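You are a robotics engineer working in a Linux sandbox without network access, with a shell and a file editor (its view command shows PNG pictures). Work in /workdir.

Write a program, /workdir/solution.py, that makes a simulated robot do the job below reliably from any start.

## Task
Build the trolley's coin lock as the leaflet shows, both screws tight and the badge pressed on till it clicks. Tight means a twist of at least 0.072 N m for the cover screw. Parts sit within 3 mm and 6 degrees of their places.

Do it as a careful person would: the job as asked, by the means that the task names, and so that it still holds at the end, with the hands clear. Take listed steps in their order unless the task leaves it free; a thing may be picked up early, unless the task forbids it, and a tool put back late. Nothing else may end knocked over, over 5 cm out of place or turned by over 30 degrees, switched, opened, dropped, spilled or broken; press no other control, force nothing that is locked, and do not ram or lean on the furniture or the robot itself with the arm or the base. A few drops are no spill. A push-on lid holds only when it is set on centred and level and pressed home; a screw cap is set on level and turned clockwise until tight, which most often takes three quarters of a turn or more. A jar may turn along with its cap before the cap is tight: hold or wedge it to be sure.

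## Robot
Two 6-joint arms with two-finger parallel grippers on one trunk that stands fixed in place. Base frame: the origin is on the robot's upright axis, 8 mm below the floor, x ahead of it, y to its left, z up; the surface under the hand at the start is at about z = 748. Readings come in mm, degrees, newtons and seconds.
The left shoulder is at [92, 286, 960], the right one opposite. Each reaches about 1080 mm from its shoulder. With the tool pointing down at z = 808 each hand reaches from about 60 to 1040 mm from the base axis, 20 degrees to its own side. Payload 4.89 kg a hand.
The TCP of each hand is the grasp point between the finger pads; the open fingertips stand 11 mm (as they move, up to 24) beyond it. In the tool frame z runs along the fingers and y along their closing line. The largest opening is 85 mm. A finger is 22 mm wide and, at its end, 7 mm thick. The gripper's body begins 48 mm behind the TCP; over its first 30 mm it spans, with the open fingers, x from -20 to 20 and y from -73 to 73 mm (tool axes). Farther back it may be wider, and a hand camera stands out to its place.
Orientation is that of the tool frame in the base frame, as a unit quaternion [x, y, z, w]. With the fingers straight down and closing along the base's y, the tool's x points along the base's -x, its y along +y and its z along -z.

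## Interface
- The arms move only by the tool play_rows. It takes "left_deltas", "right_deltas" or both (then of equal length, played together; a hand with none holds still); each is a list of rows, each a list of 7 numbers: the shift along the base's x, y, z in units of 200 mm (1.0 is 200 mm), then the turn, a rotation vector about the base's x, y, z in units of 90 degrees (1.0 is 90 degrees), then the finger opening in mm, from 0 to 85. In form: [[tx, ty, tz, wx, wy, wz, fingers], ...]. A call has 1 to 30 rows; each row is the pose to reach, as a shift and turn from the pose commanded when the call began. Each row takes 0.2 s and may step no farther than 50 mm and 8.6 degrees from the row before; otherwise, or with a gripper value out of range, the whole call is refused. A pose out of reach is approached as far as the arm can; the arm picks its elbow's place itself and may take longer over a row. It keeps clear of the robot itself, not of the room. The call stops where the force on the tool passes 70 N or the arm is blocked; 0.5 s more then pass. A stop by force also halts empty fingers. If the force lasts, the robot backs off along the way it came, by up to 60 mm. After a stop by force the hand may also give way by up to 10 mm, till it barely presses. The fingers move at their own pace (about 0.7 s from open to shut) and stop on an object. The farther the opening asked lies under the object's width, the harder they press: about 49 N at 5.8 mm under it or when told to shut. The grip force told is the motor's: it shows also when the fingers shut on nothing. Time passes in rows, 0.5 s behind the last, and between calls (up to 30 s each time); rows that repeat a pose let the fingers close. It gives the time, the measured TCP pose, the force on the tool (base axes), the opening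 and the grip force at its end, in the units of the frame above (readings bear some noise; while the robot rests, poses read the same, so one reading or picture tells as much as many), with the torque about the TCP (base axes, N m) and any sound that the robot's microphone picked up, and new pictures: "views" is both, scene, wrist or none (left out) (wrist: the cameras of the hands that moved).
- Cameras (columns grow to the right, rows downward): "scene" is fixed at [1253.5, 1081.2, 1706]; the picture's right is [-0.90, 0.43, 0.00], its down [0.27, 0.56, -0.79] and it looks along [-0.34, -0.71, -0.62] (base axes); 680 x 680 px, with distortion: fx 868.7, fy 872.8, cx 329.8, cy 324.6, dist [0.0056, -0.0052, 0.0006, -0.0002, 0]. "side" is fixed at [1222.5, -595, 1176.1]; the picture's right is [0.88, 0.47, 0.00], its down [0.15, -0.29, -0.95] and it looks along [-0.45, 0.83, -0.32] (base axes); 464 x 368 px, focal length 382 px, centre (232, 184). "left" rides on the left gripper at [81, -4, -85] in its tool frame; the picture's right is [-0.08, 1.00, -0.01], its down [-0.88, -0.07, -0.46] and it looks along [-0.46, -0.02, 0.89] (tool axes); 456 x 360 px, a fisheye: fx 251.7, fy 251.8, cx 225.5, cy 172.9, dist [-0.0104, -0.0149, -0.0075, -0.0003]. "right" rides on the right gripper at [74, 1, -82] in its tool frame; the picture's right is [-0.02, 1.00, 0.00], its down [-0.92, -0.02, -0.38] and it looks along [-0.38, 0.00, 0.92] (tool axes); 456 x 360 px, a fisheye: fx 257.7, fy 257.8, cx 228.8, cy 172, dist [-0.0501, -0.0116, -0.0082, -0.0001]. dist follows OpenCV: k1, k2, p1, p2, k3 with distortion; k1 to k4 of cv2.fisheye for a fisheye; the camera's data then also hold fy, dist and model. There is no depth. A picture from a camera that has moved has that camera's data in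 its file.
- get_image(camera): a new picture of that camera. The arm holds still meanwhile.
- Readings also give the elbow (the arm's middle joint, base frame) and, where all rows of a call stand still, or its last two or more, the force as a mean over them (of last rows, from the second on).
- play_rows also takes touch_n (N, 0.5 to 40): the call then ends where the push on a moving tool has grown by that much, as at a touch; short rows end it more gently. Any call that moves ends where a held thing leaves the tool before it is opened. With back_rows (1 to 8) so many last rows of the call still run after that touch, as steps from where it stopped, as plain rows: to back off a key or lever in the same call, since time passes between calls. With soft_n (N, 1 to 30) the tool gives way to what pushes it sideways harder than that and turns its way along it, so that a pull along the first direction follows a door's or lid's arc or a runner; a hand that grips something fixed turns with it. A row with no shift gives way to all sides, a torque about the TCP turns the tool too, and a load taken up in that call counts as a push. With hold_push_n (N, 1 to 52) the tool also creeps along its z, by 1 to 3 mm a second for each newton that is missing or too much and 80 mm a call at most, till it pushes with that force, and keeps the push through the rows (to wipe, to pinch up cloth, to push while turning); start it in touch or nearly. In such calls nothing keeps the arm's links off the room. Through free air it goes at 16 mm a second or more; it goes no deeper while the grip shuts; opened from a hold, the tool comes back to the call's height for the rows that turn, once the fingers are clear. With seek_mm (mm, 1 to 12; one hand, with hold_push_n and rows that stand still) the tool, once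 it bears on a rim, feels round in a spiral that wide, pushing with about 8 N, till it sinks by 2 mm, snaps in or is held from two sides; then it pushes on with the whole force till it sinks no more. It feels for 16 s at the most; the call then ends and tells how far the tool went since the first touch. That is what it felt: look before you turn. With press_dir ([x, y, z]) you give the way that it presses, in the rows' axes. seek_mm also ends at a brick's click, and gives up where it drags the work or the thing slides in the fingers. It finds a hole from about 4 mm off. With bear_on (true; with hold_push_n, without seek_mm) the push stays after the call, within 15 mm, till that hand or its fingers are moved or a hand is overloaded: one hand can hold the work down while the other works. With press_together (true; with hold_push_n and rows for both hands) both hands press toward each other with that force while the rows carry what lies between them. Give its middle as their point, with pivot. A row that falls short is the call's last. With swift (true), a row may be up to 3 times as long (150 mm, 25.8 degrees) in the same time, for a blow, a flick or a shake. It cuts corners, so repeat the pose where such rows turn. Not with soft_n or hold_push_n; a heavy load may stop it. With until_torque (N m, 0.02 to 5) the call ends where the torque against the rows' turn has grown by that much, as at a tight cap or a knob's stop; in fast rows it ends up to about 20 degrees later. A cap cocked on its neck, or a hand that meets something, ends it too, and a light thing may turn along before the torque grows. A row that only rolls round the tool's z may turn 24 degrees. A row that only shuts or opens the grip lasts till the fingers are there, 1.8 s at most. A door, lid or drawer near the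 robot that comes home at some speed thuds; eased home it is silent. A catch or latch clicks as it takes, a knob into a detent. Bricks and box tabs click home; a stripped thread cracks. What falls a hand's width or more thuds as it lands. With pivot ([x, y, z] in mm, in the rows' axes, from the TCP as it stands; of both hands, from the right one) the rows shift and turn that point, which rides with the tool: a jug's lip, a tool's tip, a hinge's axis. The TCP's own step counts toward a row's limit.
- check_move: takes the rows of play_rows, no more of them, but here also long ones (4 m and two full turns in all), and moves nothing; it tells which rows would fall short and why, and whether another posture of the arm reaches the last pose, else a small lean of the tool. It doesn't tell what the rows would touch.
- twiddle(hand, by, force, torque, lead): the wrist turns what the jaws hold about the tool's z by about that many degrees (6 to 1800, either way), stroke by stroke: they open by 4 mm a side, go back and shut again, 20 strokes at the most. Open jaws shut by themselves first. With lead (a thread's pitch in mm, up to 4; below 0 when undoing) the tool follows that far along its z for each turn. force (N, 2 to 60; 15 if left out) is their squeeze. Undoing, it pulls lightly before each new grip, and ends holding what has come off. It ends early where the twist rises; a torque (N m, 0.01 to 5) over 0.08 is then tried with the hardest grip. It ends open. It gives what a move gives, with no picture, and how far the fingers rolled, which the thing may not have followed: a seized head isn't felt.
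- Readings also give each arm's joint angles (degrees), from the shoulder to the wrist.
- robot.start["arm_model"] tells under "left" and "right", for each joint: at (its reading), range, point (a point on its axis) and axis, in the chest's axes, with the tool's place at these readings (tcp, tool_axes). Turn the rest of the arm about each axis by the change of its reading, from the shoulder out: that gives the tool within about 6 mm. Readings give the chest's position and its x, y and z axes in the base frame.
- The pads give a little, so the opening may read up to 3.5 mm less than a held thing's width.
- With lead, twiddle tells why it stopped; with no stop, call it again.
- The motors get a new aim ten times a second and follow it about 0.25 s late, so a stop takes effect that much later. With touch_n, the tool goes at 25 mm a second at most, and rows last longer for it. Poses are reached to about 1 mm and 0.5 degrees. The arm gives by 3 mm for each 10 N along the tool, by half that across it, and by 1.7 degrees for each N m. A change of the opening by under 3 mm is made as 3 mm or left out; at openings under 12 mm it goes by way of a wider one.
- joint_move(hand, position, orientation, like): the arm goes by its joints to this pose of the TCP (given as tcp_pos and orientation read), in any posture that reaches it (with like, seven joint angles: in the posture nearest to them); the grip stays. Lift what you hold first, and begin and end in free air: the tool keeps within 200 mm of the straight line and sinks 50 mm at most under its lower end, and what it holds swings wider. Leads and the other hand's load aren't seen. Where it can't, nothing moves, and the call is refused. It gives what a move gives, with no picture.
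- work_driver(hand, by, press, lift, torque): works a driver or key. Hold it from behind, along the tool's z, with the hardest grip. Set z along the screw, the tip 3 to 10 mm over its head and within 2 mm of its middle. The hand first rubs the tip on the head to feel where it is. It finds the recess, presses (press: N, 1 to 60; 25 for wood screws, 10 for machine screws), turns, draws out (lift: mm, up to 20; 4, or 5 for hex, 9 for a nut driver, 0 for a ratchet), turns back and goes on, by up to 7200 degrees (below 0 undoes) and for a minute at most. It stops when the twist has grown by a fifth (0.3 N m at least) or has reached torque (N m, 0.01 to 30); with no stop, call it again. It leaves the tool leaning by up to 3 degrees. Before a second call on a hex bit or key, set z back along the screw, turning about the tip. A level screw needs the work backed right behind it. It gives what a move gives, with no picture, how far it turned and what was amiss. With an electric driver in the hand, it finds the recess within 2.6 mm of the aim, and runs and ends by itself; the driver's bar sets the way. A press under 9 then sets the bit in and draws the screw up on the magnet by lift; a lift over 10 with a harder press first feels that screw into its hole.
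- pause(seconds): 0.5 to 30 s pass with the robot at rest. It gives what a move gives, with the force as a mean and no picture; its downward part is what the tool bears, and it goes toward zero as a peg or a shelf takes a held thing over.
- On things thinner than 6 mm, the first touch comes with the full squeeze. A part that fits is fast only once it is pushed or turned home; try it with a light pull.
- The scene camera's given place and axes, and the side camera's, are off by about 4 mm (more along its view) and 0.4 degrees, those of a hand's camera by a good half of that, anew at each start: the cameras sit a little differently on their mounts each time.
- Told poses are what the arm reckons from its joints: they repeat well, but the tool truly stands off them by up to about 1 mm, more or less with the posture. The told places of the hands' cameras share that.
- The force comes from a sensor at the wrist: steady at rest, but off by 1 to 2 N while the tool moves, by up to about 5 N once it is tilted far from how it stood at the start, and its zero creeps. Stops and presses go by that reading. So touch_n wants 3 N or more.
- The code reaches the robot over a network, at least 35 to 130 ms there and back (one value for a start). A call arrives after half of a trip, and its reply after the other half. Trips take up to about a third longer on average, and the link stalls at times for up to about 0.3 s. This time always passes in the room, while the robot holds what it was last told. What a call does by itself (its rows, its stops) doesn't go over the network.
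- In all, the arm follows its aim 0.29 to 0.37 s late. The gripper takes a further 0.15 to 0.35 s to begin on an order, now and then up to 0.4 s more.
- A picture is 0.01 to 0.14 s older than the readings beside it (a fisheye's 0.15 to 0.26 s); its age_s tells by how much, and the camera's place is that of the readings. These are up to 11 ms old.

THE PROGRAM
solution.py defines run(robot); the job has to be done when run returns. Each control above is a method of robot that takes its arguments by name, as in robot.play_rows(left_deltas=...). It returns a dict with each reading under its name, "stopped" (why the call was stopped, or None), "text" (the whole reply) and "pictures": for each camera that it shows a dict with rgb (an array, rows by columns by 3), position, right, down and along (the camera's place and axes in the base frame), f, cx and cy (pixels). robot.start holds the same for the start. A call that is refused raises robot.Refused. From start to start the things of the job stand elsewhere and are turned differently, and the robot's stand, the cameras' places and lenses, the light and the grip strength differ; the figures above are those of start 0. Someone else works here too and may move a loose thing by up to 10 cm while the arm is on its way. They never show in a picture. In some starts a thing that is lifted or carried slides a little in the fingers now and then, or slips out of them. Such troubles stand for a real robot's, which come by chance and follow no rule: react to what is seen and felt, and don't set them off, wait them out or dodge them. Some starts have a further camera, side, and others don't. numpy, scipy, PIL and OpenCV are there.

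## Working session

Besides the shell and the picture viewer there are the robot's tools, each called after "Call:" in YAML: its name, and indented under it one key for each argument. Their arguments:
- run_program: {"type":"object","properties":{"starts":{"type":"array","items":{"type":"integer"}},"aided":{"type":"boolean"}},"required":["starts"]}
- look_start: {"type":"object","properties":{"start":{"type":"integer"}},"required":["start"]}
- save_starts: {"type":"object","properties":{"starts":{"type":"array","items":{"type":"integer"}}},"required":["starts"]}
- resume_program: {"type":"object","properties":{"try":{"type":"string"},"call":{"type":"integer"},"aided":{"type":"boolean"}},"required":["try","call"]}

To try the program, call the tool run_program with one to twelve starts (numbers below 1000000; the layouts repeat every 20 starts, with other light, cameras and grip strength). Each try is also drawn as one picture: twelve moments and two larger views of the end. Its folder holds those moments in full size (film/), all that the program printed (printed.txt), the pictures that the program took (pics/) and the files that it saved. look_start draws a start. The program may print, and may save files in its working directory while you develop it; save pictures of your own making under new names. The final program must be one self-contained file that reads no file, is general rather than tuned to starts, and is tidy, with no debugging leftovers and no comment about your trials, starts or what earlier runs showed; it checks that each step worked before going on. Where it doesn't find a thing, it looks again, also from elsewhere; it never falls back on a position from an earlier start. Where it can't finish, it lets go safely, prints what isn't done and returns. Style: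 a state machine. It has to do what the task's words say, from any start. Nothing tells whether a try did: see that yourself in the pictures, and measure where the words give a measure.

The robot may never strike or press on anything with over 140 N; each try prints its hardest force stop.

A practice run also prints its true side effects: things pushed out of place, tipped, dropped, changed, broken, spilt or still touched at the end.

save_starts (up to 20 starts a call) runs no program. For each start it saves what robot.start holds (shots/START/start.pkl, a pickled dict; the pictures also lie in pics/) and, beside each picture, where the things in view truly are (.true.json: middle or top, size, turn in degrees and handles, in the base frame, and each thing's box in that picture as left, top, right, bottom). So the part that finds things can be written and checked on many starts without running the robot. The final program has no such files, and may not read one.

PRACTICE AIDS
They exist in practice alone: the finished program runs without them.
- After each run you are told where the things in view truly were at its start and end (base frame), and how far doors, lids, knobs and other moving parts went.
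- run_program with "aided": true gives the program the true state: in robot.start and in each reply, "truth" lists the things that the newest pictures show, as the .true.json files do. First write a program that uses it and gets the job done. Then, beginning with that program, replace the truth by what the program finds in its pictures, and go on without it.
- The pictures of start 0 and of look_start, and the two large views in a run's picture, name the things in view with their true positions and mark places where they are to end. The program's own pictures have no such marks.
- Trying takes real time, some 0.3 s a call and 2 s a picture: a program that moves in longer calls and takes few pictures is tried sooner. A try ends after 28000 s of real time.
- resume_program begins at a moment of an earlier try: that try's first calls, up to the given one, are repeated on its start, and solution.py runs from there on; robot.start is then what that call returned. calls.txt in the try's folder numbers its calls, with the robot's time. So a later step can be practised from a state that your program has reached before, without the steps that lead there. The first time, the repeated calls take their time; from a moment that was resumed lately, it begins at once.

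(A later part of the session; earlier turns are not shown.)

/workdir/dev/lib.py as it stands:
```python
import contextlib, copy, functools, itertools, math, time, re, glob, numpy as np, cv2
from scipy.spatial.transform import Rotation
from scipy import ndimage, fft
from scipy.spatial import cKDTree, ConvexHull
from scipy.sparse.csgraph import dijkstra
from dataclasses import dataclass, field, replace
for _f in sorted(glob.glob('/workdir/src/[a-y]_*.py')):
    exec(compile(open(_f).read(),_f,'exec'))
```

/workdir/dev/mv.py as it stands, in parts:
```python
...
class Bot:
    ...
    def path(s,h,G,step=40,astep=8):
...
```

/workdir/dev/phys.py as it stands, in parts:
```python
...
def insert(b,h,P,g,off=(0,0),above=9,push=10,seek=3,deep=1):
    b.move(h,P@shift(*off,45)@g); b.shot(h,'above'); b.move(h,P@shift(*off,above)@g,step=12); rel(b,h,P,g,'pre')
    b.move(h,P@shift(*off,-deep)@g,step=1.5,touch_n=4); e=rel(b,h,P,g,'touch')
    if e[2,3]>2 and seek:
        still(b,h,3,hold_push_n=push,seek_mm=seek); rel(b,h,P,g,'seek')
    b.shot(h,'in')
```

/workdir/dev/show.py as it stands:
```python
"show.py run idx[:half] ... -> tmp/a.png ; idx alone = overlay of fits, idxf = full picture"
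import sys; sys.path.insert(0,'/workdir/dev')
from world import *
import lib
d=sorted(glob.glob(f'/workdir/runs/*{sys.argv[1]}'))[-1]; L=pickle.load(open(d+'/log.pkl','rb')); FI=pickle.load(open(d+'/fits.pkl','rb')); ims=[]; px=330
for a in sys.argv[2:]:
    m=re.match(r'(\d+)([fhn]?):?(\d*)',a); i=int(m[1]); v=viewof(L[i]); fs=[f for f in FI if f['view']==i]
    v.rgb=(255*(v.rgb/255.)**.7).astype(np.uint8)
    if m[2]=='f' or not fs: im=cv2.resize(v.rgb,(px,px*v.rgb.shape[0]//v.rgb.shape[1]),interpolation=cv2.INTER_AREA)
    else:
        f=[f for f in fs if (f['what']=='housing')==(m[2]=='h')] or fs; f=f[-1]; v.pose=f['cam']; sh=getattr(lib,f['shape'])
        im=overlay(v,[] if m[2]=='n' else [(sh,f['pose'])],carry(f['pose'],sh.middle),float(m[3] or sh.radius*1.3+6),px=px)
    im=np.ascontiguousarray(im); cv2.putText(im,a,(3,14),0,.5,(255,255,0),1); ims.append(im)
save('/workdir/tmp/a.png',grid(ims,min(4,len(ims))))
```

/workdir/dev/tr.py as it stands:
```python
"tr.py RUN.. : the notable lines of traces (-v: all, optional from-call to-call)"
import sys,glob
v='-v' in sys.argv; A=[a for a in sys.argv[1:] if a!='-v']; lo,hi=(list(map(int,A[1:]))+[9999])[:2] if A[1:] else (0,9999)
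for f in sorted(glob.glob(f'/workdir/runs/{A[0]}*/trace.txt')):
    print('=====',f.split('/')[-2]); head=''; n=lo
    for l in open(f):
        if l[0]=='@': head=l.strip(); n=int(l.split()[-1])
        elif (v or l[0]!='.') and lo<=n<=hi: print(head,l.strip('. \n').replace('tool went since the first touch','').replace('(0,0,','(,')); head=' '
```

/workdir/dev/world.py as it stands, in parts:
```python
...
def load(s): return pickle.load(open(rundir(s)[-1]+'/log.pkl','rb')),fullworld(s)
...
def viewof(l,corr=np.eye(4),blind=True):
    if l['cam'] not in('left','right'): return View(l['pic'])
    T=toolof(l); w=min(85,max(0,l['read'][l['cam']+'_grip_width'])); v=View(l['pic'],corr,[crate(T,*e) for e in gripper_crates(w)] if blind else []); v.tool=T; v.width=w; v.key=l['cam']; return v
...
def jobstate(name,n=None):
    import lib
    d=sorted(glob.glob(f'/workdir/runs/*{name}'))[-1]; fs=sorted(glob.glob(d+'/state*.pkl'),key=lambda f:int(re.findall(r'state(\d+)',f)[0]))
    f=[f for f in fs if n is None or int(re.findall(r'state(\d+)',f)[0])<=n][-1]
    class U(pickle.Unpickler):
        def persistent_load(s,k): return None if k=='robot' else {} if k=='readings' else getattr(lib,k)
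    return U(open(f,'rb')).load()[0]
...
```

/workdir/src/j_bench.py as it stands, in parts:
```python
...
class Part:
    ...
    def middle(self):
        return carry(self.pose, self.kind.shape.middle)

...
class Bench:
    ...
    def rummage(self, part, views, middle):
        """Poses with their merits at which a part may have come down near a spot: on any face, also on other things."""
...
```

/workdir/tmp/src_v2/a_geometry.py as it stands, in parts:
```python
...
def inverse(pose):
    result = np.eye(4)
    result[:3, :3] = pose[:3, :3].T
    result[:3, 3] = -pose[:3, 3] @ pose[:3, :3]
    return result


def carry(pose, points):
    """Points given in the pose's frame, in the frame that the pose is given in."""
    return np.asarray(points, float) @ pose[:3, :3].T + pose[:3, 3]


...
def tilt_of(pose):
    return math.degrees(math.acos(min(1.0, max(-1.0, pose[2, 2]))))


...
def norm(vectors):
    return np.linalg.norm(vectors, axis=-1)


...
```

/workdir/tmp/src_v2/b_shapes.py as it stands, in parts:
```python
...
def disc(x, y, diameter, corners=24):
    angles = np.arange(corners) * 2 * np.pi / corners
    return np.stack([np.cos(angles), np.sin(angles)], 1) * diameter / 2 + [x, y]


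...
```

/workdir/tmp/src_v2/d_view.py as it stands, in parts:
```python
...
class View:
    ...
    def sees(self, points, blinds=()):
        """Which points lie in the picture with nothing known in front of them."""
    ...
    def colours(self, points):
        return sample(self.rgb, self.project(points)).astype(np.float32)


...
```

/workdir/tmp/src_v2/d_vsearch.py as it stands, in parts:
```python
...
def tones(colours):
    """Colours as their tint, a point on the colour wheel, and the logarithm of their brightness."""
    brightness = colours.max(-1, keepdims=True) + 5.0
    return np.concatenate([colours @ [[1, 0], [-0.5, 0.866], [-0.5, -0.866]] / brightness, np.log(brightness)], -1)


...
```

```bash
cd /workdir && python dev/tr.py 035_start103 | cut -c1-230 | head -40; python dev/tr.py 035_start105 | cut -c1-230 | head -20; python dev/tr.py 035_start106 | cut -c1-230 | tail -32; python dev/tr.py 035_start108 | cut -c1-230 | head -30
```

```text
===== 035_start103
@seat buffer 130 > stopped in row 4 (left hand): the held thing left the tool
  TROUBLE what the left hand held slipped out
@seek_part buffer 131 rummage [38, 39, 40] 0.41@[874 233 752]/90 0.37@[876 156 760]/89 0.36@[872 289 755]/85 true(19.0,-1.0,7.4)y-64t90
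  rummage [41, 42, 43] 0.39@[894 233 759]/87 0.37@[891 125 767]/89 0.35@[911 279 756]/88 true(-0.6,-0.7,0.2)y-0t90
  rummage [44, 45, 46] 0.43@[811 155 751]/90 0.40@[893 233 759]/88 0.38@[812 154 750]/93 true(82.0,77.2,7.7)y27t90
  rummage [47, 48, 49] 0.49@[896 231 758]/0 0.47@[973 -24 752]/90 0.42@[1013   12  752]/90 true(-2.8,0.5,1.3)y26t90
@approach buffer 155 #50 confirm pawl buffer 0.52  (0.7,3.4,0)
  #51 confirm pawl buffer 0.50  (-0.6,-0.2,0)
  #51 confirm pawl buffer 0.51  (0.2,0.1,0)
  take left cost 6 [898 235 785   1   0   6] (0, 0, 13.5) w 20.0/8 F 0.0 closer 0
  TROUBLE the pawl buffer wasn't gripped
@approach buffer 165 #52 confirm pawl buffer 0.53  (0.9,-0.9,0)
  #53 confirm pawl buffer 0.53  (0.3,0,0)
  take left cost 6 [898 234 785   1   0   3] (0, 0, 13.5) w 20.0/8 F 0.1 closer 0
  TROUBLE the pawl buffer wasn't gripped
@approach buffer 175 #54 confirm pawl buffer 0.51  (1.3,-0.9,0)
  #55 confirm pawl buffer 0.47  (0.2,-0.1,0)
  take left cost 6 [898 233 785   1   0   3] (0, 0, 13.5) w 20.0/8 F 0.1 closer 0
  TROUBLE the pawl buffer wasn't gripped
@approach buffer 185 #56 confirm pawl buffer 0.47  (0.4,0.1,0)
  #57 confirm pawl buffer 0.47  (0.4,-0.1,0)
  > stopped in row 1 (left hand): the force on the tool passed its limit at 70 N (the readings are from after the stop)
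  take left cost 6 [897 234 785   1   0   3] (0, 0, 13.5) w 20.0/8 F 0.1 closer 0
  TROUBLE the pawl buffer wasn't gripped
@approach buffer 195 #58 confirm pawl buffer 0.55  (0.4,2.7,0)
  #59 confirm pawl buffer 0.52  (0.2,-0.1,0)
  > stopped in row 1 (left hand): the force on the tool passed its limit at 70 N (the readings are from after the stop)
  take left cost 6 [897 237 785   1   0   3] (0, 0, 13.5) w 20.0/8 F 0.1 closer 0
  TROUBLE the pawl buffer wasn't gripped
@approach buffer 206 #60 confirm pawl buffer 0.51  (0,0.3,0)
  #61 confirm pawl buffer 0.53  (0.2,0.1,0)
  take left cost 6 [898 236 785   1   0   6] (0, 0, 13.5) w 20.0/8 F 0.1 closer 0
  TROUBLE the pawl buffer wasn't gripped
@approach buffer 216 #62 confirm pawl buffer 0.55  (-2.8,2.9,0)
@approach buffer 219 #63 confirm pawl buffer 0.52  (-0.2,0,0)
  #64 confirm pawl buffer 0.52  (0.2,0,0)
  take left cost 6 [894 239 785   1   0   6] (0, 0, 13.5) w 20.0/8 F 0.1 closer 0
  TROUBLE the pawl buffer wasn't gripped
@finish buffer 228 END calls 230 pics 65 t 454 real 591
===== 035_start105
@seat slide 70 > stopped in row 28 (right hand): the held thing left the tool
  TROUBLE what the right hand held slipped out
@seek_part slide 71 rummage [24, 25, 26] 0.72@[733  94 753]/1 0.58@[733  94 753]/1 0.44@[713 105 811]/23 true(-0.8,-1.1,-1.0)y-0t0
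@plan slide 78 TROUBLE there is no way to take the locking slide
@seek_part slide 78 rummage [27, 28, 29] 0.71@[733  94 753]/2 0.63@[733  93 753]/7 0.52@[712 164 813]/87 true(-0.9,-0.9,-0.8)y-0t0
@plan slide 84 TROUBLE there is no way to take the locking slide
@seek_part slide 84 rummage [30, 31, 32] 0.68@[733  94 753]/2 0.63@[733  93 753]/6 0.54@[707 181 815]/75 true(-0.9,-0.8,-0.7)y0t0
  rummage [33, 34, 35] 0.80@[733  94 753]/1 0.59@[733  92 751]/90 0.52@[726  89 753]/1 true(-0.6,-1.2,-1.3)y0t0
@plan slide 96 TROUBLE there is no way to take the locking slide
@seek_part slide 96 rummage [36, 37, 38] 0.72@[733  94 753]/1 0.63@[733  93 753]/8 0.52@[712 164 813]/87 true(-0.8,-0.8,-0.9)y-0t0
  rummage [39, 40, 41] 0.81@[733  94 753]/1 0.58@[733  92 751]/90 0.52@[726  88 753]/1 true(-0.7,-0.9,-1.3)y0t0
@plan slide 108 TROUBLE there is no way to take the locking slide
@seek_part slide 108 rummage [42, 43, 44] 0.69@[733  94 753]/2 0.66@[733  93 753]/7 0.55@[712 164 812]/85 true(-0.9,-0.8,-0.8)y0t0
  rummage [45, 46, 47] 0.80@[733  94 753]/1 0.47@[733  93 750]/89 0.46@[733  94 753]/1 true(-0.9,-0.9,-1.2)y0t0
  rummage [48, 49, 50] 0.66@[732  94 753]/1 0.59@[731  97 753]/23 0.46@[739 100 758]/23 true(-0.5,-1.0,-1.2)y-0t0
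@plan slide 126 TROUBLE there is no way to take the locking slide
@seek_part slide 126 rummage [51, 52, 53] 0.87@[733  94 753]/3 0.46@[726  88 753]/2 0.44@[786  40 764]/76 true(-1.0,-0.9,-1.1)y-0t0
  rummage [54, 55, 56] 0.82@[733  94 753]/1 0.52@[726  88 753]/1 0.44@[733  94 753]/1 true(-0.8,-1.0,-0.9)y0t0
@plan slide 138 TROUBLE there is no way to take the locking slide
===== 035_start106
@approach slide 58 take right cost 84 [987 -85 772  77  35  -8] (0, 0, 9) w 37.2/36 F 27.6 closer 0
@set_down slide 68 #24 load 0.81 CH (,0.5)(-0.6,-3.9,15.4) true(-0.7,-0.1,-0.5)y3t0
@approach drawer 199 take left cost 60 [ 953  -24  773 -170    5  -30] (-8, 0, 10) w 28.0/28 F 21.1 closer 0
@seat screw 292 #77 load 0.64 CH (0.1,0.1,0)(-2.0,1.3,0) true(0.2,0.6,-0.5)y-15t2
@stow_driver badge 325 lower (0.5,-0.1,56.3) F (-0.6,0,-1.7)
@seat badge 345 > stopped in row 9 (left hand): the held thing left the tool
  TROUBLE what the left hand held slipped out
@seek_part badge 346 rummage [88, 89, 90] 0.73@[851 232 749]/179 0.67@[850 232 749]/179 0.67@[851 232 749]/179
@approach badge 363 take left cost 125 [ 851  232  769 -160   -4   11] (0, 0, 7) w 56.3/34 F 0.0 closer 0
  TROUBLE the coin badge wasn't gripped
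@approach badge 372 take left cost 228 [ 851  232  770 -154   -8   16] (0, 0, 7) w 33.9/34 F 20.6 closer 0
@approach badge 400 take left cost 85 [ 855  135  769 -134   -4    4] (0, 0, 7) w 33.9/34 F 21.1 closer 0
@approach badge 417 take left cost 216 [935 303 769  92 -12   0] (0, 0, 7) w 33.9/34 F 21.2 closer 0
@plan badge 446 TROUBLE the coin badge couldn't be brought to its place
@finish badge 446 END calls 447 pics 117 t 1052 real 1227
===== 035_start108
@seat buffer 92 #29 load 0.47 CH (0,-0.2,-6.2)(0,-3.9,0) true(0.7,-1.6,5.9)y26t10
  lower (0.2,-0.4,-2.2) F (0.1,0.6,1.6)
@inspect buffer 98 #31 sits False 0.30 0.56 (-2.3,1.2,-6.9)(-0.7,7.5,0) true(3.2,-0.6,-0.2)y40t73
  TROUBLE the pawl buffer doesn't sit in its place
@plan buffer 101 TROUBLE there is no way to take the pawl buffer
@seek_part buffer 101 rummage [32, 33, 34] 0.63@[732 216 811]/101 0.63@[732 216 811]/102 0.57@[801  67 752]/90 true(0.1,-0.1,-0.3)y-72t73
@plan buffer 107 TROUBLE there is no way to take the pawl buffer
@seek_part buffer 107 rummage [35, 36, 37] 0.54@[806  68 752]/90 0.52@[732 216 812]/93 0.52@[732 216 811]/83 true(-73.9,147.9,58.8)y-68t73
  rummage [38, 39, 40] 0.60@[732 216 812]/102 0.58@[731 216 812]/96 0.56@[837  76 752]/90 true(0.2,0,-0.6)y-63t73
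@approach buffer 119 #42 confirm pawl buffer 0.48  (,1.5)(7.2,0,0)
  #42 confirm pawl buffer 0.31 GONE (0,0.1,0.4)(-2.8,0,0)
@seek_part buffer 124 rummage [43, 44, 45] 0.45@[739  45 759]/85 0.42@[805 -22 752]/90 0.35@[779  83 752]/90 true(-7.3,170.7,52.2)y-60t73
  rummage [46, 47, 48] 0.47@[833  74 756]/90 0.44@[738  46 756]/91 0.41@[805 -24 752]/90 true(-100.9,142.0,54.6)y-77t73
  rummage [49, 50, 51] 0.33@[916  12 752]/90 0.32@[917  20 752]/90 0.29@[816 184 752]/90 true(-184.2,203.9,59.1)y47t73
  rummage [52, 53, 54] 0.55@[732 217 812]/102 0.43@[793 172 813]/75 0.41@[679 335 747]/85 true(0.1,-0.7,-1.0)y-69t73
@approach buffer 148 take left cost 235 [733 215 834 120  21  12] (0, 0, 8) w 16.5/16 F 47.7 closer 0
@approach buffer 166 take left cost 188 [694 124 773  76   0   0] (0, 0, 8) w 15.9/16 F 40.7 closer 0
@approach buffer 184 take left cost 188 [694 124 773  77   0   0] (0, 0, 8) w 15.9/16 F 32.4 closer 0
@approach buffer 202 take left cost 188 [694 124 773  76   0   0] (0, 0, 8) w 15.9/16 F 32.6 closer 0
@approach buffer 220 take left cost 188 [695 124 773  78   0   0] (0, 0, 8) w 15.9/16 F 31.9 closer 0
@approach buffer 238 take left cost 188 [695 123 773  75   0   0] (0, 0, 8) w 15.9/16 F 41.1 closer 0
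@approach buffer 256 take left cost 188 [695 123 773  76   0   0] (0, 0, 8) w 15.9/16 F 40.7 closer 0
@plan buffer 274 TROUBLE the pawl buffer couldn't be brought to its place
@finish buffer 274 END calls 275 pics 83 t 568 real 709
```

```bash
cd /workdir && python dev/show.py 035_start103 41n:30 47n:30 50n:30 51n:30 && cp tmp/a.png tmp/b1.png && python dev/show.py 035_start105 24n:90 25n:90 34n:90 52n:90 && cp tmp/a.png tmp/b2.png && python dev/show.py 035_start108 29n:25 29:25 30n:30 33n:30 && python -c "
import cv2,numpy as np
a=[cv2.imread('tmp/'+f) for f in('b1.png','b2.png','a.png')]; cv2.imwrite('tmp/a.png',np.vstack(a))"; python dev/tr.py 035_start108 -v 80 100 | cut -c1-200; python dev/tr.py 035_start103 -v 118 131 | cut -c1-200
```

```text
===== 035_start108
@approach buffer 82 take left cost 3 [817 422 786 -31   2   3] (0, 0, 13.5) w 8.4/8 F 47.9 closer 0
@seat buffer 92 #29 load 0.47 CH (0,-0.2,-6.2)(0,-3.9,0) true(0.7,-1.6,5.9)y26t10
  #29 housing 0.81 (-0.1,0.4,-0.1)
  lower (0.2,-0.4,-2.2) F (0.1,0.6,1.6)
@inspect buffer 98 #31 housing 0.74 (-0.4,-0.3,-0.2)
  #31 sits False 0.30 0.56 (-2.3,1.2,-6.9)(-0.7,7.5,0) true(3.2,-0.6,-0.2)y40t73
  TROUBLE the pawl buffer doesn't sit in its place
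===== 035_start103
@approach buffer 120 take left cost 5 [893 239 786   1   0   3] (0, 0, 13.5) w 8.1/8 F 69.8 closer 0
@seat buffer 130 > stopped in row 4 (left hand): the held thing left the tool
  SLID 131 (-6.5,-4.9,71.0) tilt 3 90
  TROUBLE what the left hand held slipped out
@seek_part buffer 131 rummage [38, 39, 40] 0.41@[874 233 752]/90 0.37@[876 156 760]/89 0.36@[872 289 755]/85 true(19.0,-1.0,7.4)y-64t90
  rummage [41, 42, 43] 0.39@[894 233 759]/87 0.37@[891 125 767]/89 0.35@[911 279 756]/88 true(-0.6,-0.7,0.2)y-0t90
  rummage [44, 45, 46] 0.43@[811 155 751]/90 0.40@[893 233 759]/88 0.38@[812 154 750]/93 true(82.0,77.2,7.7)y27t90
  rummage [47, 48, 49] 0.49@[896 231 758]/0 0.47@[973 -24 752]/90 0.42@[1013   12  752]/90 true(-2.8,0.5,1.3)y26t90
```

View /workdir/tmp/a.png

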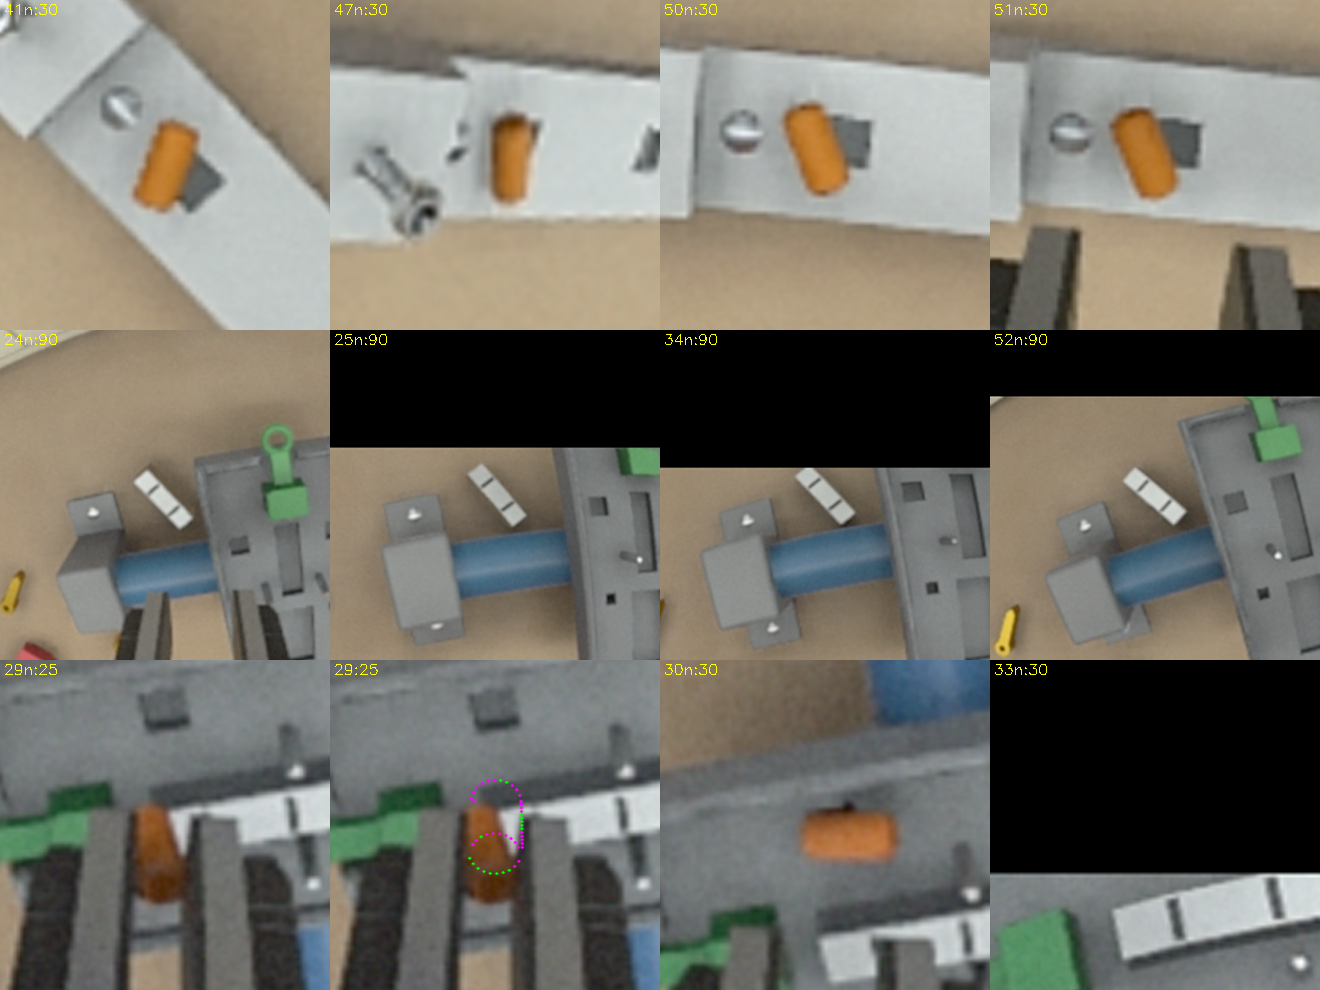

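```bash
cd /workdir
cp -r src tmp/src_v3; cat dev/world.py dev/cache.py; cat tmp/plan.py tmp/two.sh; cat dev/exp.py
```

```text
from ba import *
def things(s):
    th=truth(s); z=min(t['foot_top_z'][0] for t in th if t['name']=='pawl'); o=(s+20)%40; t2=truth(o); z2=min(t['foot_top_z'][0] for t in t2 if t['name']=='pawl')
    out=[]
    for t in th+[{**t,'centre':[*t['centre'][:2],t['centre'][2]+z-z2]} for t in t2]:
        if not any(t['name']==u['name'] and np.hypot(*(np.array(t['centre'])-u['centre'])[:2])<25 for u in out): out.append(t)
    return out,z
SH={'chain anchor':ANCHOR,'locking slide':SLIDE,'pawl':PAWL,'guide plate':PLATE,'coin drawer':DRAWER,'lock cover':COVER,'coin badge':BADGE,'pawl buffer':BUFFER,'cover screw':SCREW}
def world(s):
    th,z=things(s); W=dict(z=z,parts=[],cartons=[])
    sc=sorted([t for t in th if t['name'] in('cover screw','pawl buffer')],key=lambda t:t['centre'][1]); d=np.array(sc[-1]['centre'])-sc[0]['centre']; yaw=np.degrees(np.arctan2(d[1],d[0]))-90
    W['strip']=level(*sc[0]['centre'][:2],z,yaw); W['housing']=W['strip']@shift(-110,-110,60)
    for t in th:
        n=t['name']; c=t['centre']
        if n in SH:
            sh=SH[n]; W['parts'].append((n,sh,level(*c[:2],z+(3 if sh in(SCREW,BUFFER) else 0),t['yaw']-90)@shift(-sh.middle[0],-sh.middle[1])))
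        if n=='electric cross screwdriver': W['driver']=level(*c[:2],z,yaw)
        if n=='leaflet':
            w=max(t['size'][:2]); W['leaflet']=(level(*c[:2],z,wrap(t['yaw']-90,180))@shift(0.22*w),w); W['lt']=t
        if n=='stock carton': W['cartons'].append((level(*c[:2],z,t['yaw']),t['size']))
    return W
def crates_of(W):
    z=W['z']; C={'table':[crate(shift(z=z),(250,-1200,-100),(1500,1200,0))]}
    L,w=W['leaflet']; C['leaflet']=[crate(L@turn(y=-30),(-8,-w/2,0),(2,w/2,.73*w)),crate(L,(-.45*w,-w/2,0),(4,w/2,4))]
    D=W['driver']; C['block']=[crate(D,(-35,-53,0),(35,137,70)),crate(D,(-17,68,0),(17,102,196))]; C['driver']=[crate(D,(-22,-22,70),(22,22,226))]
    H=W['housing']; C['rig']=[crate(H,(-62.4,-33.4,-60),(62.4,33.4,0)),crate(H,(-20,-114,-60),(20,114,-11)),crate(H,(-42,-114,-60),(42,114,-54))]
    C['strip']=[crate(W['strip'],(-15,-20,0),(15,63,17)),crate(W['strip'],(-15,63,0),(15,155,8))]
    C['cartons']=[crate(T,(-a/2,-b/2,0),(a/2,b/2,h)) for T,(a,b,h) in W['cartons']]
    for i,(n,sh,T) in enumerate(W['parts']): C[i]=[crate(T,sh.low,sh.high)]
    return C
def flat(C,without=()): return [c for k,v in C.items() if k not in without for c in v]
def links(s):
    st=start(s); return {h:Linkage(st['arm_model'][h],np.array(st['chest position'])) for h in('left','right')}
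def rundir(s): return sorted(glob.glob(f'/workdir/runs/01[2-4]_start{40+s%20}'))
def fullworld(s):
    global things
    d=rundir(s)
    if not d: return world(s%20)
    th=[t for L in pickle.load(open(d[-1]+'/world.pkl','rb'))['truth'].values() for t in L]; z=min(t['foot_top_z'][0] for t in th if t['name']=='pawl')
    old=things; things=lambda s:(th,z); W=world(0); things=old; return W
class FakeArm:
    def __init__(s,h,k): s.hand,s.linkage=h,k; s.mount=shift(80,0,-85)
    def balls(s,o): return gripper_balls(o,s.mount[:3,3])
def prism_crates(sh,T,above=-1e9): return [crate(T,[*o.min(0),lo],[*o.max(0),hi]) for o,lo,hi,add in sh.prisms if add and hi>above]
def dataset():
    for d in sorted(glob.glob('/workdir/runs/01[2-4]_start*/world.pkl'),key=lambda d:d.split('start')[1]):
        s=int(d.split('start')[1].split('/')[0]); yield s
def load(s): return pickle.load(open(rundir(s)[-1]+'/log.pkl','rb')),fullworld(s)
def toolof(l,h=None):
    r=l['read']; h=h or l['cam']; T=shift(*r[h+'_tcp_pos']); T[:3,:3]=Rotation.from_quat(r[h+'_orientation']).as_matrix(); return T
def viewof(l,corr=np.eye(4),blind=True):
    if l['cam'] not in('left','right'): return View(l['pic'])
    T=toolof(l); w=min(85,max(0,l['read'][l['cam']+'_grip_width'])); v=View(l['pic'],corr,[crate(T,*e) for e in gripper_crates(w)] if blind else []); v.tool=T; v.width=w; v.key=l['cam']; return v
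def calviews(s):
    "all views of a dataset start, calibrated"
    import os
    L,W=load(s); f=f'/workdir/tmp/corr{s}.pkl'
    if not os.path.exists(f):
        C={}
        for h,k in(('left',3),('right',10)):
            c,su=camera_shift([viewof(l) for l in L[k:k+3]]); C[h]=(c@camera_turn(HOUSING,shift(1,1,-3)@W['housing'],[viewof(l,c) for l in L[k:k+7]]),su)
        pickle.dump(C,open(f,'wb'))
    C=pickle.load(open(f,'rb')); V=[]
    for l in L:
        v=viewof(l,C[l['cam']][0] if l['cam'] in C else np.eye(4)); v.tag=l['tag']; v.key=l['cam']; v.truth=l['read'].get('truth'); V.append(v)
    return V,W,C
def runlog(name):
    d=sorted(glob.glob(f'/workdir/runs/*{name}'))[-1]; return pickle.load(open(d+'/log.pkl','rb'))
def surveyviews(name):
    "calibrated survey views of a traced run"
    L=runlog(name); V={}; C={}
    for h,k in(('left',2),('right',9)):
        C[h]=camera_shift([viewof(l) for l in L[k:k+3]])[0]; V[h]=[viewof(l,C[h]) for l in L[k:k+7]]
    H=find_housing(V['left']+V['right'])
    for h in V:
        C[h]=C[h]@camera_turn(HOUSING,H,V[h])
        for v in V[h]: v.pose=v.told@C[h]
    return V['left']+V['right'],H,C,L
def jobstate(name,n=None):
    import lib
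    d=sorted(glob.glob(f'/workdir/runs/*{name}'))[-1]; fs=sorted(glob.glob(d+'/state*.pkl'),key=lambda f:int(re.findall(r'state(\d+)',f)[0]))
    f=[f for f in fs if n is None or int(re.findall(r'state(\d+)',f)[0])<=n][-1]
    class U(pickle.Unpickler):
        def persistent_load(s,k): return None if k=='robot' else {} if k=='readings' else getattr(lib,k)
    return U(open(f,'rb')).load()[0]
def episodes(names):
    "per grasp: dict(kind shape name, views: first, second, reference, later load views) from traced runs"
    import lib
    for name in names:
        d=sorted(glob.glob(f'/workdir/runs/*{name}'))[-1]; L=runlog(name); FI=pickle.load(open(d+'/fits.pkl','rb')); j=jobstate(name); C={a.hand:a.correction for a in j.hands.arms}
        for f in FI:
            i=f['view']
            if f['what']=='load' and L[i-1]['tag'].split()[0] in('approach','fetch_driver'):
                vs=[viewof(l,C[l['cam']]) for l in L[i-3:i+1]]
                for v,l in zip(vs,L[i-3:i+1]): v.truth=l['read'].get('truth')
                yield dict(run=name,idx=i,shape=f['shape'],views=vs,in_hand=inverse(vs[-1].tool)@f['pose'],bench=j.bench)
"cache of calibrated survey views for all logged starts: get(s)->(V,H,C)"
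import sys,os; sys.path.insert(0,'/workdir/dev')
from world import *
def starts():
    out={}
    for d in sorted(glob.glob('/workdir/runs/*/log.pkl')):
        n=int(d.split('/')[-2][:3]); s=int(d.split('start')[1].split('/')[0]); t=d.replace('log.pkl','trace.txt')
        if 12<=n<=14 or (n>14 and os.path.exists(t) and open(t).read().startswith('survey')): out.setdefault(s,d.split('/')[-2])
    return out
def get(s):
    name=starts()[s]; f=f'/workdir/tmp/sv{s}.pkl'
    if not os.path.exists(f):
        L=runlog(name); o=1 if int(name[:3])<=14 else 0; C={}; V={}
        for h,k in(('left',2+o),('right',9+o)):
            C[h]=camera_shift([viewof(l) for l in L[k:k+3]])[0]; V[h]=[viewof(l,C[h]) for l in L[k:k+7]]
        H=find_housing(V['left']+V['right'])
        for h in V: C[h]=C[h]@camera_turn(HOUSING,H,V[h])
        L=L[2+o:16+o]; H=fit(HOUSING,H,[viewof(l,C[l['cam']]) for l in L],LEVEL)[0]
        pickle.dump((L,H,C),open(f,'wb'))
    L,H,C=pickle.load(open(f,'rb')); return [viewof(l,C[l['cam']]) for l in L],H,C
def trueworld(s,H):
    W=fullworld(s); dz=H[2,3]-60-W['z']; up=shift(z=dz); W['z']+=dz
    for k in('strip','housing','driver'): W[k]=up@W[k]
    W['parts']=[(n,sh,up@T) for n,sh,T in W['parts']]; W['leaflet']=(up@W['leaflet'][0],W['leaflet'][1]); W['cartons']=[(up@T,z) for T,z in W['cartons']]
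    return W
def getbench(s):
    import lib
    class U(pickle.Unpickler):
        def persistent_load(s,k): return getattr(lib,k)
    B=U(open(f'/workdir/tmp/bench{s}.pkl','rb')).load()
    if not hasattr(B,'leaflet'): B.leaflet=B.furniture.pop(0); B.closer=0
    return B,[FakeArm(h,k) for h,k in links(s%20).items()]
def desc(w):
    return f"{w.arm.hand[0].upper()}{w.cost:.0f}/{norm(lean_of(w.start@w.grasp)):.0f}>{norm(lean_of(w.goal@w.grasp)):.0f}"
def chain(B,arms,part,seat,most=5):
    "plans until seated; returns list of ways (None at the end if stuck)"
    out=[]
    for k in range(most):
        w=Planner(arms,B,part).best_way(B.housing@seat,25+10*k); out.append(w)
        if w is None: break
        part.pose=w.goal
        if w.seats: break
    else: out.append(None)
    return out
import sys; sys.path.insert(0,'/workdir/dev')
from cache import *
for s in range(40+int(sys.argv[1]),60,2):
    B,arms=getbench(s); t=time.time(); out=[]
    for kind,seat in STEPS:
        p=B.loose(kind)[0]; c=chain(B,arms,p,seat)
        if len(c)>1 or c[0] is None: out.append(kind.name.split()[-1][:3]+':'+','.join(desc(w) if w else 'NONE' for w in c[:-1]+[w for w in c[-1:] if not w or w.cost>10]))
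        p.pose,p.seat=B.housing@seat,seat
    heads=[carry(B.housing@se,SCREW_HEAD) for k,se in STEPS if k is COVER_SCREW]; p.known=False
    w=driver_pickings(arms,B.driver.levelled,heads,B.obstacles(B.driver))
    print(s,*out,'drv',w and (w[0].arm.hand[0],round(w[0].cost),[round(tilt_of(driver_over(w[0].arm,w[0].grasp,h,B.obstacles(B.driver))[1])) for h in heads]),f'{time.time()-t:.0f}s')
export OMP_NUM_THREADS=1 OPENBLAS_NUM_THREADS=1; cd /workdir; python3 ${1:-tmp/t.py} 0 > tmp/o1 2>&1 & python3 ${1:-tmp/t.py} 1 > tmp/o2 2>&1; wait; cat tmp/o1 tmp/o2
from tracer import *
def tz(n): return [(np.round(t['centre'],1).tolist(),t.get('yaw'),t.get('tilt')) for t in LAST['truth'] if t['name'].startswith(n)]
def drv(j):
    hands,bench,arm=j.hands,j.bench,j.hands.arm
    for press,torque in ((10,.3),(20,.3),(20,.05),(20,.1)):
        head = carry(bench.housing @ j.slack[0], SCREW_HEAD)
        goal = driver_over(arm, hands.way.grasp, head, bench.obstacles())[1]
        view = hands.bring(goal, DRIVER_HOVER)
        tool = goal @ inverse(hands.in_hand)
        arm.move(shift(z=12) @ tool, step=6); arm.feel(shift(z=6) @ tool); t=LAST['time_s']
        stopped = arm.call("work_driver", hand=arm.hand, by=7200, press=press, lift=4, torque=torque); arm.aim=arm.tool
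        tr(press,torque,round(LAST['time_s']-t),f1((arm.tool-tool)[:3,3]),f1(rotation_of(arm.tool@inverse(tool))),arm.reading('force'),arm.reading('wrist_torque').tolist(),tz('cover screw'),[{k:v for k,v in t.items() if 'turn' in k or 'at'==k} for t in LAST['truth'] if 'shaft' in t['name']])
        tr([l for l in LAST['text'].split('\n') if not re.match('left|right|chest|time',l)])
        hands.rise()
```

```bash
cd /workdir && cat > tmp/t.py <<'E'
import sys; sys.path.insert(0,'/workdir/dev')
from world import *
import lib
T={}
for d in sorted(glob.glob('/workdir/runs/029_*')+glob.glob('/workdir/runs/035_*')):
    L=pickle.load(open(d+'/log.pkl','rb')); FI=pickle.load(open(d+'/fits.pkl','rb')); R={}
    for f in FI:
        if f['what']=='confirm' :
            v=viewof(L[f['view']]); v.pose=f['cam']; sh=getattr(lib,f['shape']); p=carry(f['pose'],sh.core); c=v.colours(p[v.sees(p)])
            if len(c): R.setdefault(f['shape'],[]).append(tones(np.median(c,0)))
            if f['shape']=='PAWL': R.setdefault('table',[]).append(tones(np.median(v.colours(p+[25,25,0]),0)))
        if f['what']=='housing' and f['view']<24:
            v=viewof(L[f['view']]); v.pose=f['cam']; p=carry(f['pose'],HOUSING.core); R.setdefault('housing',[]).append(tones(np.median(v.colours(p[v.sees(p)]),0)))
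    for k,v in R.items(): T.setdefault(k,[]).extend(v)
np.set_printoptions(precision=2,suppress=True)
for k,v in T.items():
    v=np.array(v); a=np.degrees(np.arctan2(v[:,1],v[:,0])); r=norm(v[:,:2]); sh=getattr(lib,k,None)
    print(k,len(v),'model',sh.tint if sh else '','med',np.median(v,0),'hue',np.percentile(a,[0,5,50,95,100]).round(),'sat',np.percentile(r,[0,5,50,95,100]),'bri',np.exp(np.percentile(v[:,2],[0,50,100])).round())
E
python tmp/t.py
```

```text
housing 75 model  med [0.01 0.02 4.65] hue [-171. -156.   46.  169.  180.] sat [0.02 0.02 0.06 0.14 0.17] bri [ 66. 105. 135.]
ANCHOR 111 model [-0.14  0.31] med [-0.26  0.35  4.77] hue [ 37. 117. 127. 141. 150.] sat [0.33 0.37 0.44 0.53 0.61] bri [ 84. 118. 190.]
SLIDE 105 model [0.03 0.06] med [0.07 0.04 5.02] hue [-180. -135.   33.  118.  180.] sat [0.01 0.02 0.09 0.26 0.37] bri [ 92. 151. 256.]
BUFFER 189 model [0.42 0.19] med [0.61 0.25 5.16] hue [11. 17. 22. 31. 32.] sat [0.3  0.59 0.66 0.75 0.77] bri [ 97. 175. 255.]
PAWL 169 model [0.36 0.39] med [0.47 0.46 5.29] hue [27. 36. 43. 50. 62.] sat [0.36 0.54 0.65 0.75 0.78] bri [ 92. 197. 260.]
table 169 model  med [0.28 0.22 5.01] hue [ 10.  16.  36.  47. 109.] sat [0.02 0.12 0.36 0.45 0.46] bri [ 53. 150. 216.]
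PLATE 91 model [0.03 0.06] med [0.03 0.04 5.12] hue [-145. -138.   39.  144.  180.] sat [0.   0.01 0.07 0.2  0.28] bri [103. 167. 260.]
DRAWER 83 model [0.59 0.04] med [0.62 0.04 5.17] hue [-7. -3.  3. 10. 11.] sat [0.52 0.55 0.62 0.7  0.72] bri [116. 176. 231.]
COVER 88 model [-0.33 -0.29] med [-0.37 -0.33  4.87] hue [-149. -146. -139. -133. -132.] sat [0.33 0.39 0.5  0.62 0.65] bri [102. 130. 203.]
SCREW 141 model [0.03 0.06] med [0.1  0.06 4.9 ] hue [-139.  -99.   32.   62.  143.] sat [0.   0.02 0.13 0.25 0.37] bri [ 74. 134. 245.]
BADGE 104 model [0.35 0.42] med [0.42 0.46 5.32] hue [41. 42. 49. 55. 57.] sat [0.49 0.51 0.63 0.74 0.81] bri [121. 205. 260.]
```

```bash
cd /workdir && cat > tmp/t.py <<'E'
import sys; sys.path.insert(0,'/workdir/dev')
from world import *
import lib
np.set_printoptions(precision=2,suppress=True,linewidth=200)
T={}
for d in sorted(glob.glob('/workdir/runs/029_*')+glob.glob('/workdir/runs/035_*')):
    L=pickle.load(open(d+'/log.pkl','rb')); FI=pickle.load(open(d+'/fits.pkl','rb')); R={}
    H=next(f['pose'] for f in FI if f['what']=='housing'); G={}
    for h,k in(('left',2),('right',9)):
        p=carry(H,HOUSING.core); vs=[viewof(l) for l in L[k:k+7]]; c=np.median(np.concatenate([v.colours(p[v.sees(p)]) for v in vs]),0); G[h]=c.mean()/c
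    for f in FI:
        g=G[L[f['view']]['cam']]
        if f['what']=='confirm' and L[f['view']]['tag'].startswith('approach'):
            v=viewof(L[f['view']]); v.pose=f['cam']; sh=getattr(lib,f['shape']); p=carry(f['pose'],sh.core); c=v.colours(p[v.sees(p)])*g
            if len(c): R.setdefault(f['shape'],[]).append(tones(np.median(c,0)))
            if f['shape']=='PAWL': R.setdefault('table',[]).append(tones(g*np.median(v.colours(np.concatenate([p+[x,y,0] for x,y in disc(0,0,70,8)])),0)))
        if f['what']=='housing' and f['view']<30:
            v=viewof(L[f['view']]); v.pose=f['cam']; p=carry(f['pose'],HOUSING.core); R.setdefault('housing',[]).append(tones(g*np.median(v.colours(p[v.sees(p)]),0)))
    for k,v in R.items(): T.setdefault(k,[]).extend(v)
for k,v in T.items():
    v=np.array(v); a=np.degrees(np.arctan2(v[:,1],v[:,0])); r=norm(v[:,:2]); sh=getattr(lib,k,None); m=np.median(v,0)
    print(k,len(v),'med',m,'hue',np.percentile(a,[2,10,50,90,98]).round(),'sat',np.percentile(r,[2,10,50,90,98]),'miss',np.percentile(norm(v[:,:2]-m[:2]),[50,90,98]))
E
python tmp/t.py
```

```text
housing 146 med [-0.    0.01  4.6 ] hue [-175. -111.  100.  150.  174.] sat [0.   0.   0.01 0.04 0.06] miss [0.01 0.03 0.05]
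ANCHOR 103 med [-0.28  0.34  4.76] hue [119. 120. 130. 137. 138.] sat [0.36 0.37 0.44 0.52 0.57] miss [0.07 0.1  0.18]
SLIDE 99 med [0.03 0.03 4.93] hue [  3.  23.  37.  55. 117.] sat [0.01 0.02 0.04 0.13 0.24] miss [0.02 0.09 0.2 ]
BUFFER 182 med [0.62 0.26 5.19] hue [14. 18. 23. 28. 31.] sat [0.54 0.61 0.66 0.75 0.76] miss [0.06 0.11 0.14]
PAWL 161 med [0.47 0.45 5.28] hue [34. 38. 44. 49. 56.] sat [0.45 0.54 0.64 0.74 0.76] miss [0.07 0.14 0.22]
table 161 med [0.28 0.22 5.01] hue [10. 20. 38. 44. 47.] sat [0.24 0.26 0.35 0.43 0.44] miss [0.07 0.14 0.18]
PLATE 87 med [0.03 0.02 5.07] hue [-145.    1.   37.   57.  101.] sat [0.02 0.02 0.04 0.07 0.19] miss [0.02 0.04 0.15]
DRAWER 79 med [0.61 0.04 5.13] hue [-9. -6.  3.  7. 10.] sat [0.51 0.55 0.61 0.68 0.71] miss [0.07 0.12 0.14]
COVER 81 med [-0.38 -0.34  4.88] hue [-147. -145. -137. -133. -131.] sat [0.42 0.47 0.51 0.56 0.61] miss [0.05 0.1  0.12]
SCREW 139 med [0.09 0.05 4.89] hue [-79.  18.  29.  42.  55.] sat [0.02 0.03 0.11 0.16 0.24] miss [0.04 0.1  0.14]
BADGE 97 med [0.41 0.48 5.3 ] hue [45. 47. 50. 55. 57.] sat [0.52 0.53 0.64 0.72 0.78] miss [0.05 0.13 0.16]
```

```bash
cd /workdir && cat > dev/seeks.py <<'E'
"seek episodes of traced runs: (name, job, part, list of view triples, truth)"
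import sys; sys.path.insert(0,'/workdir/dev')
from world import *
import lib
def seeks(pats):
    for d in sorted(sum((glob.glob(f'/workdir/runs/{p}*') for p in pats),[])):
        tx=open(d+'/trace.txt').read(); ns=[int(n) for n in re.findall(r'@seek_part \w+ (\d+)',tx)]
        if not ns: continue
        L=pickle.load(open(d+'/log.pkl','rb')); name=d.split('/')[-1]; done=set()
        for n in ns:
            j=jobstate(name,n); B=j.bench; p=j.part
            if not hasattr(B,'cartons'): B.cartons=[]
            C={a.hand:a.correction for a in j.hands.arms}; i=next((i for i,l in enumerate(L) if l['call']>n),None); V=[]
            while i is not None and i<len(L) and L[i]['tag'].startswith('seek_part'):
                v=viewof(L[i],C[L[i]['cam']]); v.idx=i; v.key=L[i]['cam']; v.truth=L[i]['read'].get('truth',[]); V.append(v); i+=1
            c=[t for v in V for t in v.truth if t['name']==p.kind.name and not any(q is not p and q.kind is p.kind and norm(q.middle-t['centre'])<6 for q in B.parts)]
            key=(len(j.steps),tuple(np.round(np.array(c[0]['centre'])/6)) if c else None)
            if key in done or not V: continue
            done.add(key); p.known=False; yield f'{name[:3]}_{name[9:]}@{n}',j,p,V,(c[0] if c else None)
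E
cat > tmp/sk.py <<'E'
import sys; sys.path.insert(0,'/workdir/dev')
from seeks import *
for k,(name,j,p,V,t) in enumerate(seeks(['027','028','029','035'])):
    if k%2!=int(sys.argv[1]): continue
    B=j.bench
    if not t: print(name,p.kind.name,'no truth'); continue
    out=[]; t0=time.time()
    for i in range(0,min(len(V),9),3):
        r=B.rummage(p,V[i:i+3],np.r_[p.middle[:2],B.table]); r.sort(key=lambda e:-e[1])
        ok=lambda T: norm(carry(T,p.kind.shape.middle)-t['centre'])<3.5 and min(abs(tilt_of(T)-t.get('tilt',0)),abs(180-tilt_of(T)-t.get('tilt',0)) if p.kind is PAWL_BUFFER else 99)<20
        out.append(f"{max([m for T,m in r if ok(T)],default=0):.2f}/{max([m for T,m in r if not ok(T)],default=0):.2f}")
    print(name,p.kind.name.split()[-1],'lost',carry(inverse(B.housing),p.middle).round(),'at',carry(inverse(B.housing),t['centre']).round(),'t',t.get('tilt'),*out,f'{time.time()-t0:.0f}s')
E
sh tmp/two.sh tmp/sk.py
```

```text
027_66@164 pawl lost [-14. -13.  47.] at [-19. -15.  10.] t 71 0.00/0.49 0.00/0.56 0.00/0.46 13s
028_66@154 pawl lost [  85. -283.  -55.] at [  85. -283.  -56.] t 0 0.82/0.48 0.80/0.47 0.76/0.46 7s
028_70@158 pawl lost [  31. -179.  -55.] at [  32. -179.  -53.] t 0 0.78/0.48 0.78/0.39 0.77/0.47 8s
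028_76@154 pawl lost [ -21. -151.  -55.] at [ -21. -151.  -55.] t 0 0.76/0.38 0.74/0.41 0.77/0.40 9s
028_83@158 pawl lost [   2. -143.  -55.] at [   2. -144.  -54.] t 0 0.73/0.40 0.72/0.41 0.71/0.40 10s
029_67@294 screw lost [ 17. -21.   9.] at [  5. -17.  29.] t 78 0.00/0.61 2s
029_70@192 plate lost [15. 65. 45.] at [ 54. 150. -55.] t 0 0.85/0.48 7s
029_72@91 slide lost [ 110. -236.   21.] at [ 114. -243.  -52.] t 0 0.79/0.50 1s
029_81@281 plate lost [ -16. -203.  -55.] at [ -11. -278.  -55.] t 0 0.85/0.48 4s
029_84@211 drawer lost [ 34. -52.  32.] at [  13. -201.  -53.] t 0 0.86/0.48 6s
029_88@68 slide lost [179. 321. -53.] at [214. 379. -53.] t 0 0.81/0.48 1s
035_103@131 buffer lost [107. 200.  23.] at [110. 194. -49.] t 90 0.36/0.41 0.39/0.37 0.40/0.43 5s
Traceback (most recent call last):
  File "/workdir/tmp/sk.py", line 3, in <module>
    for k,(name,j,p,V,t) in enumerate(seeks(['027','028','029','035'])):
                            ~~~~~~~~~^^^^^^^^^^^^^^^^^^^^^^^^^^^^^^^^^^
  File "/workdir/dev/seeks.py", line 16, in seeks
    c=[t for v in V for t in v.truth if t['name']==p.kind.name and not any(q is not p and q.kind is p.kind and norm(q.middle-t['centre'])<6 for q in B.parts)]
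                                                   ^^^^^^
AttributeError: 'NoneType' object has no attribute 'kind'
028_60@175 pawl lost [ -66. -175.  -55.] at [ -65. -176.  -54.] t 0 0.80/0.53 0.80/0.54 0.80/0.52 8s
028_67@158 pawl lost [  58. -127.  -55.] at [  58. -128.  -55.] t 0 0.78/0.51 0.79/0.51 0.78/0.51 9s
028_75@138 buffer lost [39. 84. 35.] at [ 14.  29. -56.] t 90 0.00/0.58 0.00/0.42 4s
028_81@141 pawl lost [ 109. -279.  -55.] at [ 109. -278.  -55.] t 0 0.73/0.46 0.74/0.50 0.74/0.48 6s
028_84@126 pawl lost [ 112. -119.  -55.] at [ 112. -119.  -55.] t 0 0.73/0.57 0.73/0.58 0.72/0.53 8s
029_67@350 screw lost [ 17. -20.  17.] at [ 58. -71. -57.] t 85 0.61/0.52 2s
029_70@286 screw lost [109. 155.   2.] at [109. 155. -40.] t 0 0.68/0.39 0.60/0.49 0.64/0.38 7s
029_81@209 pawl lost [   5. -108.   12.] at [   5. -133.  -55.] t 0 0.83/0.54 4s
029_84@135 pawl lost [ 113. -118.  -13.] at [ 112. -119.  -54.] t 0 0.77/0.42 3s
029_85@295 screw lost [ 17. -20.  17.] at [-72. -57. -57.] t 85 0.69/0.41 2s
035_102@50 anchor lost [ -12. -157.   23.] at [  13. -259.  -54.] t 13 0.61/0.54 6s
Traceback (most recent call last):
  File "/workdir/tmp/sk.py", line 3, in <module>
    for k,(name,j,p,V,t) in enumerate(seeks(['027','028','029','035'])):
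                            ~~~~~~~~~^^^^^^^^^^^^^^^^^^^^^^^^^^^^^^^^^^
  File "/workdir/dev/seeks.py", line 16, in seeks
    c=[t for v in V for t in v.truth if t['name']==p.kind.name and not any(q is not p and q.kind is p.kind and norm(q.middle-t['centre'])<6 for q in B.parts)]
                                                   ^^^^^^
AttributeError: 'NoneType' object has no attribute 'kind'
```

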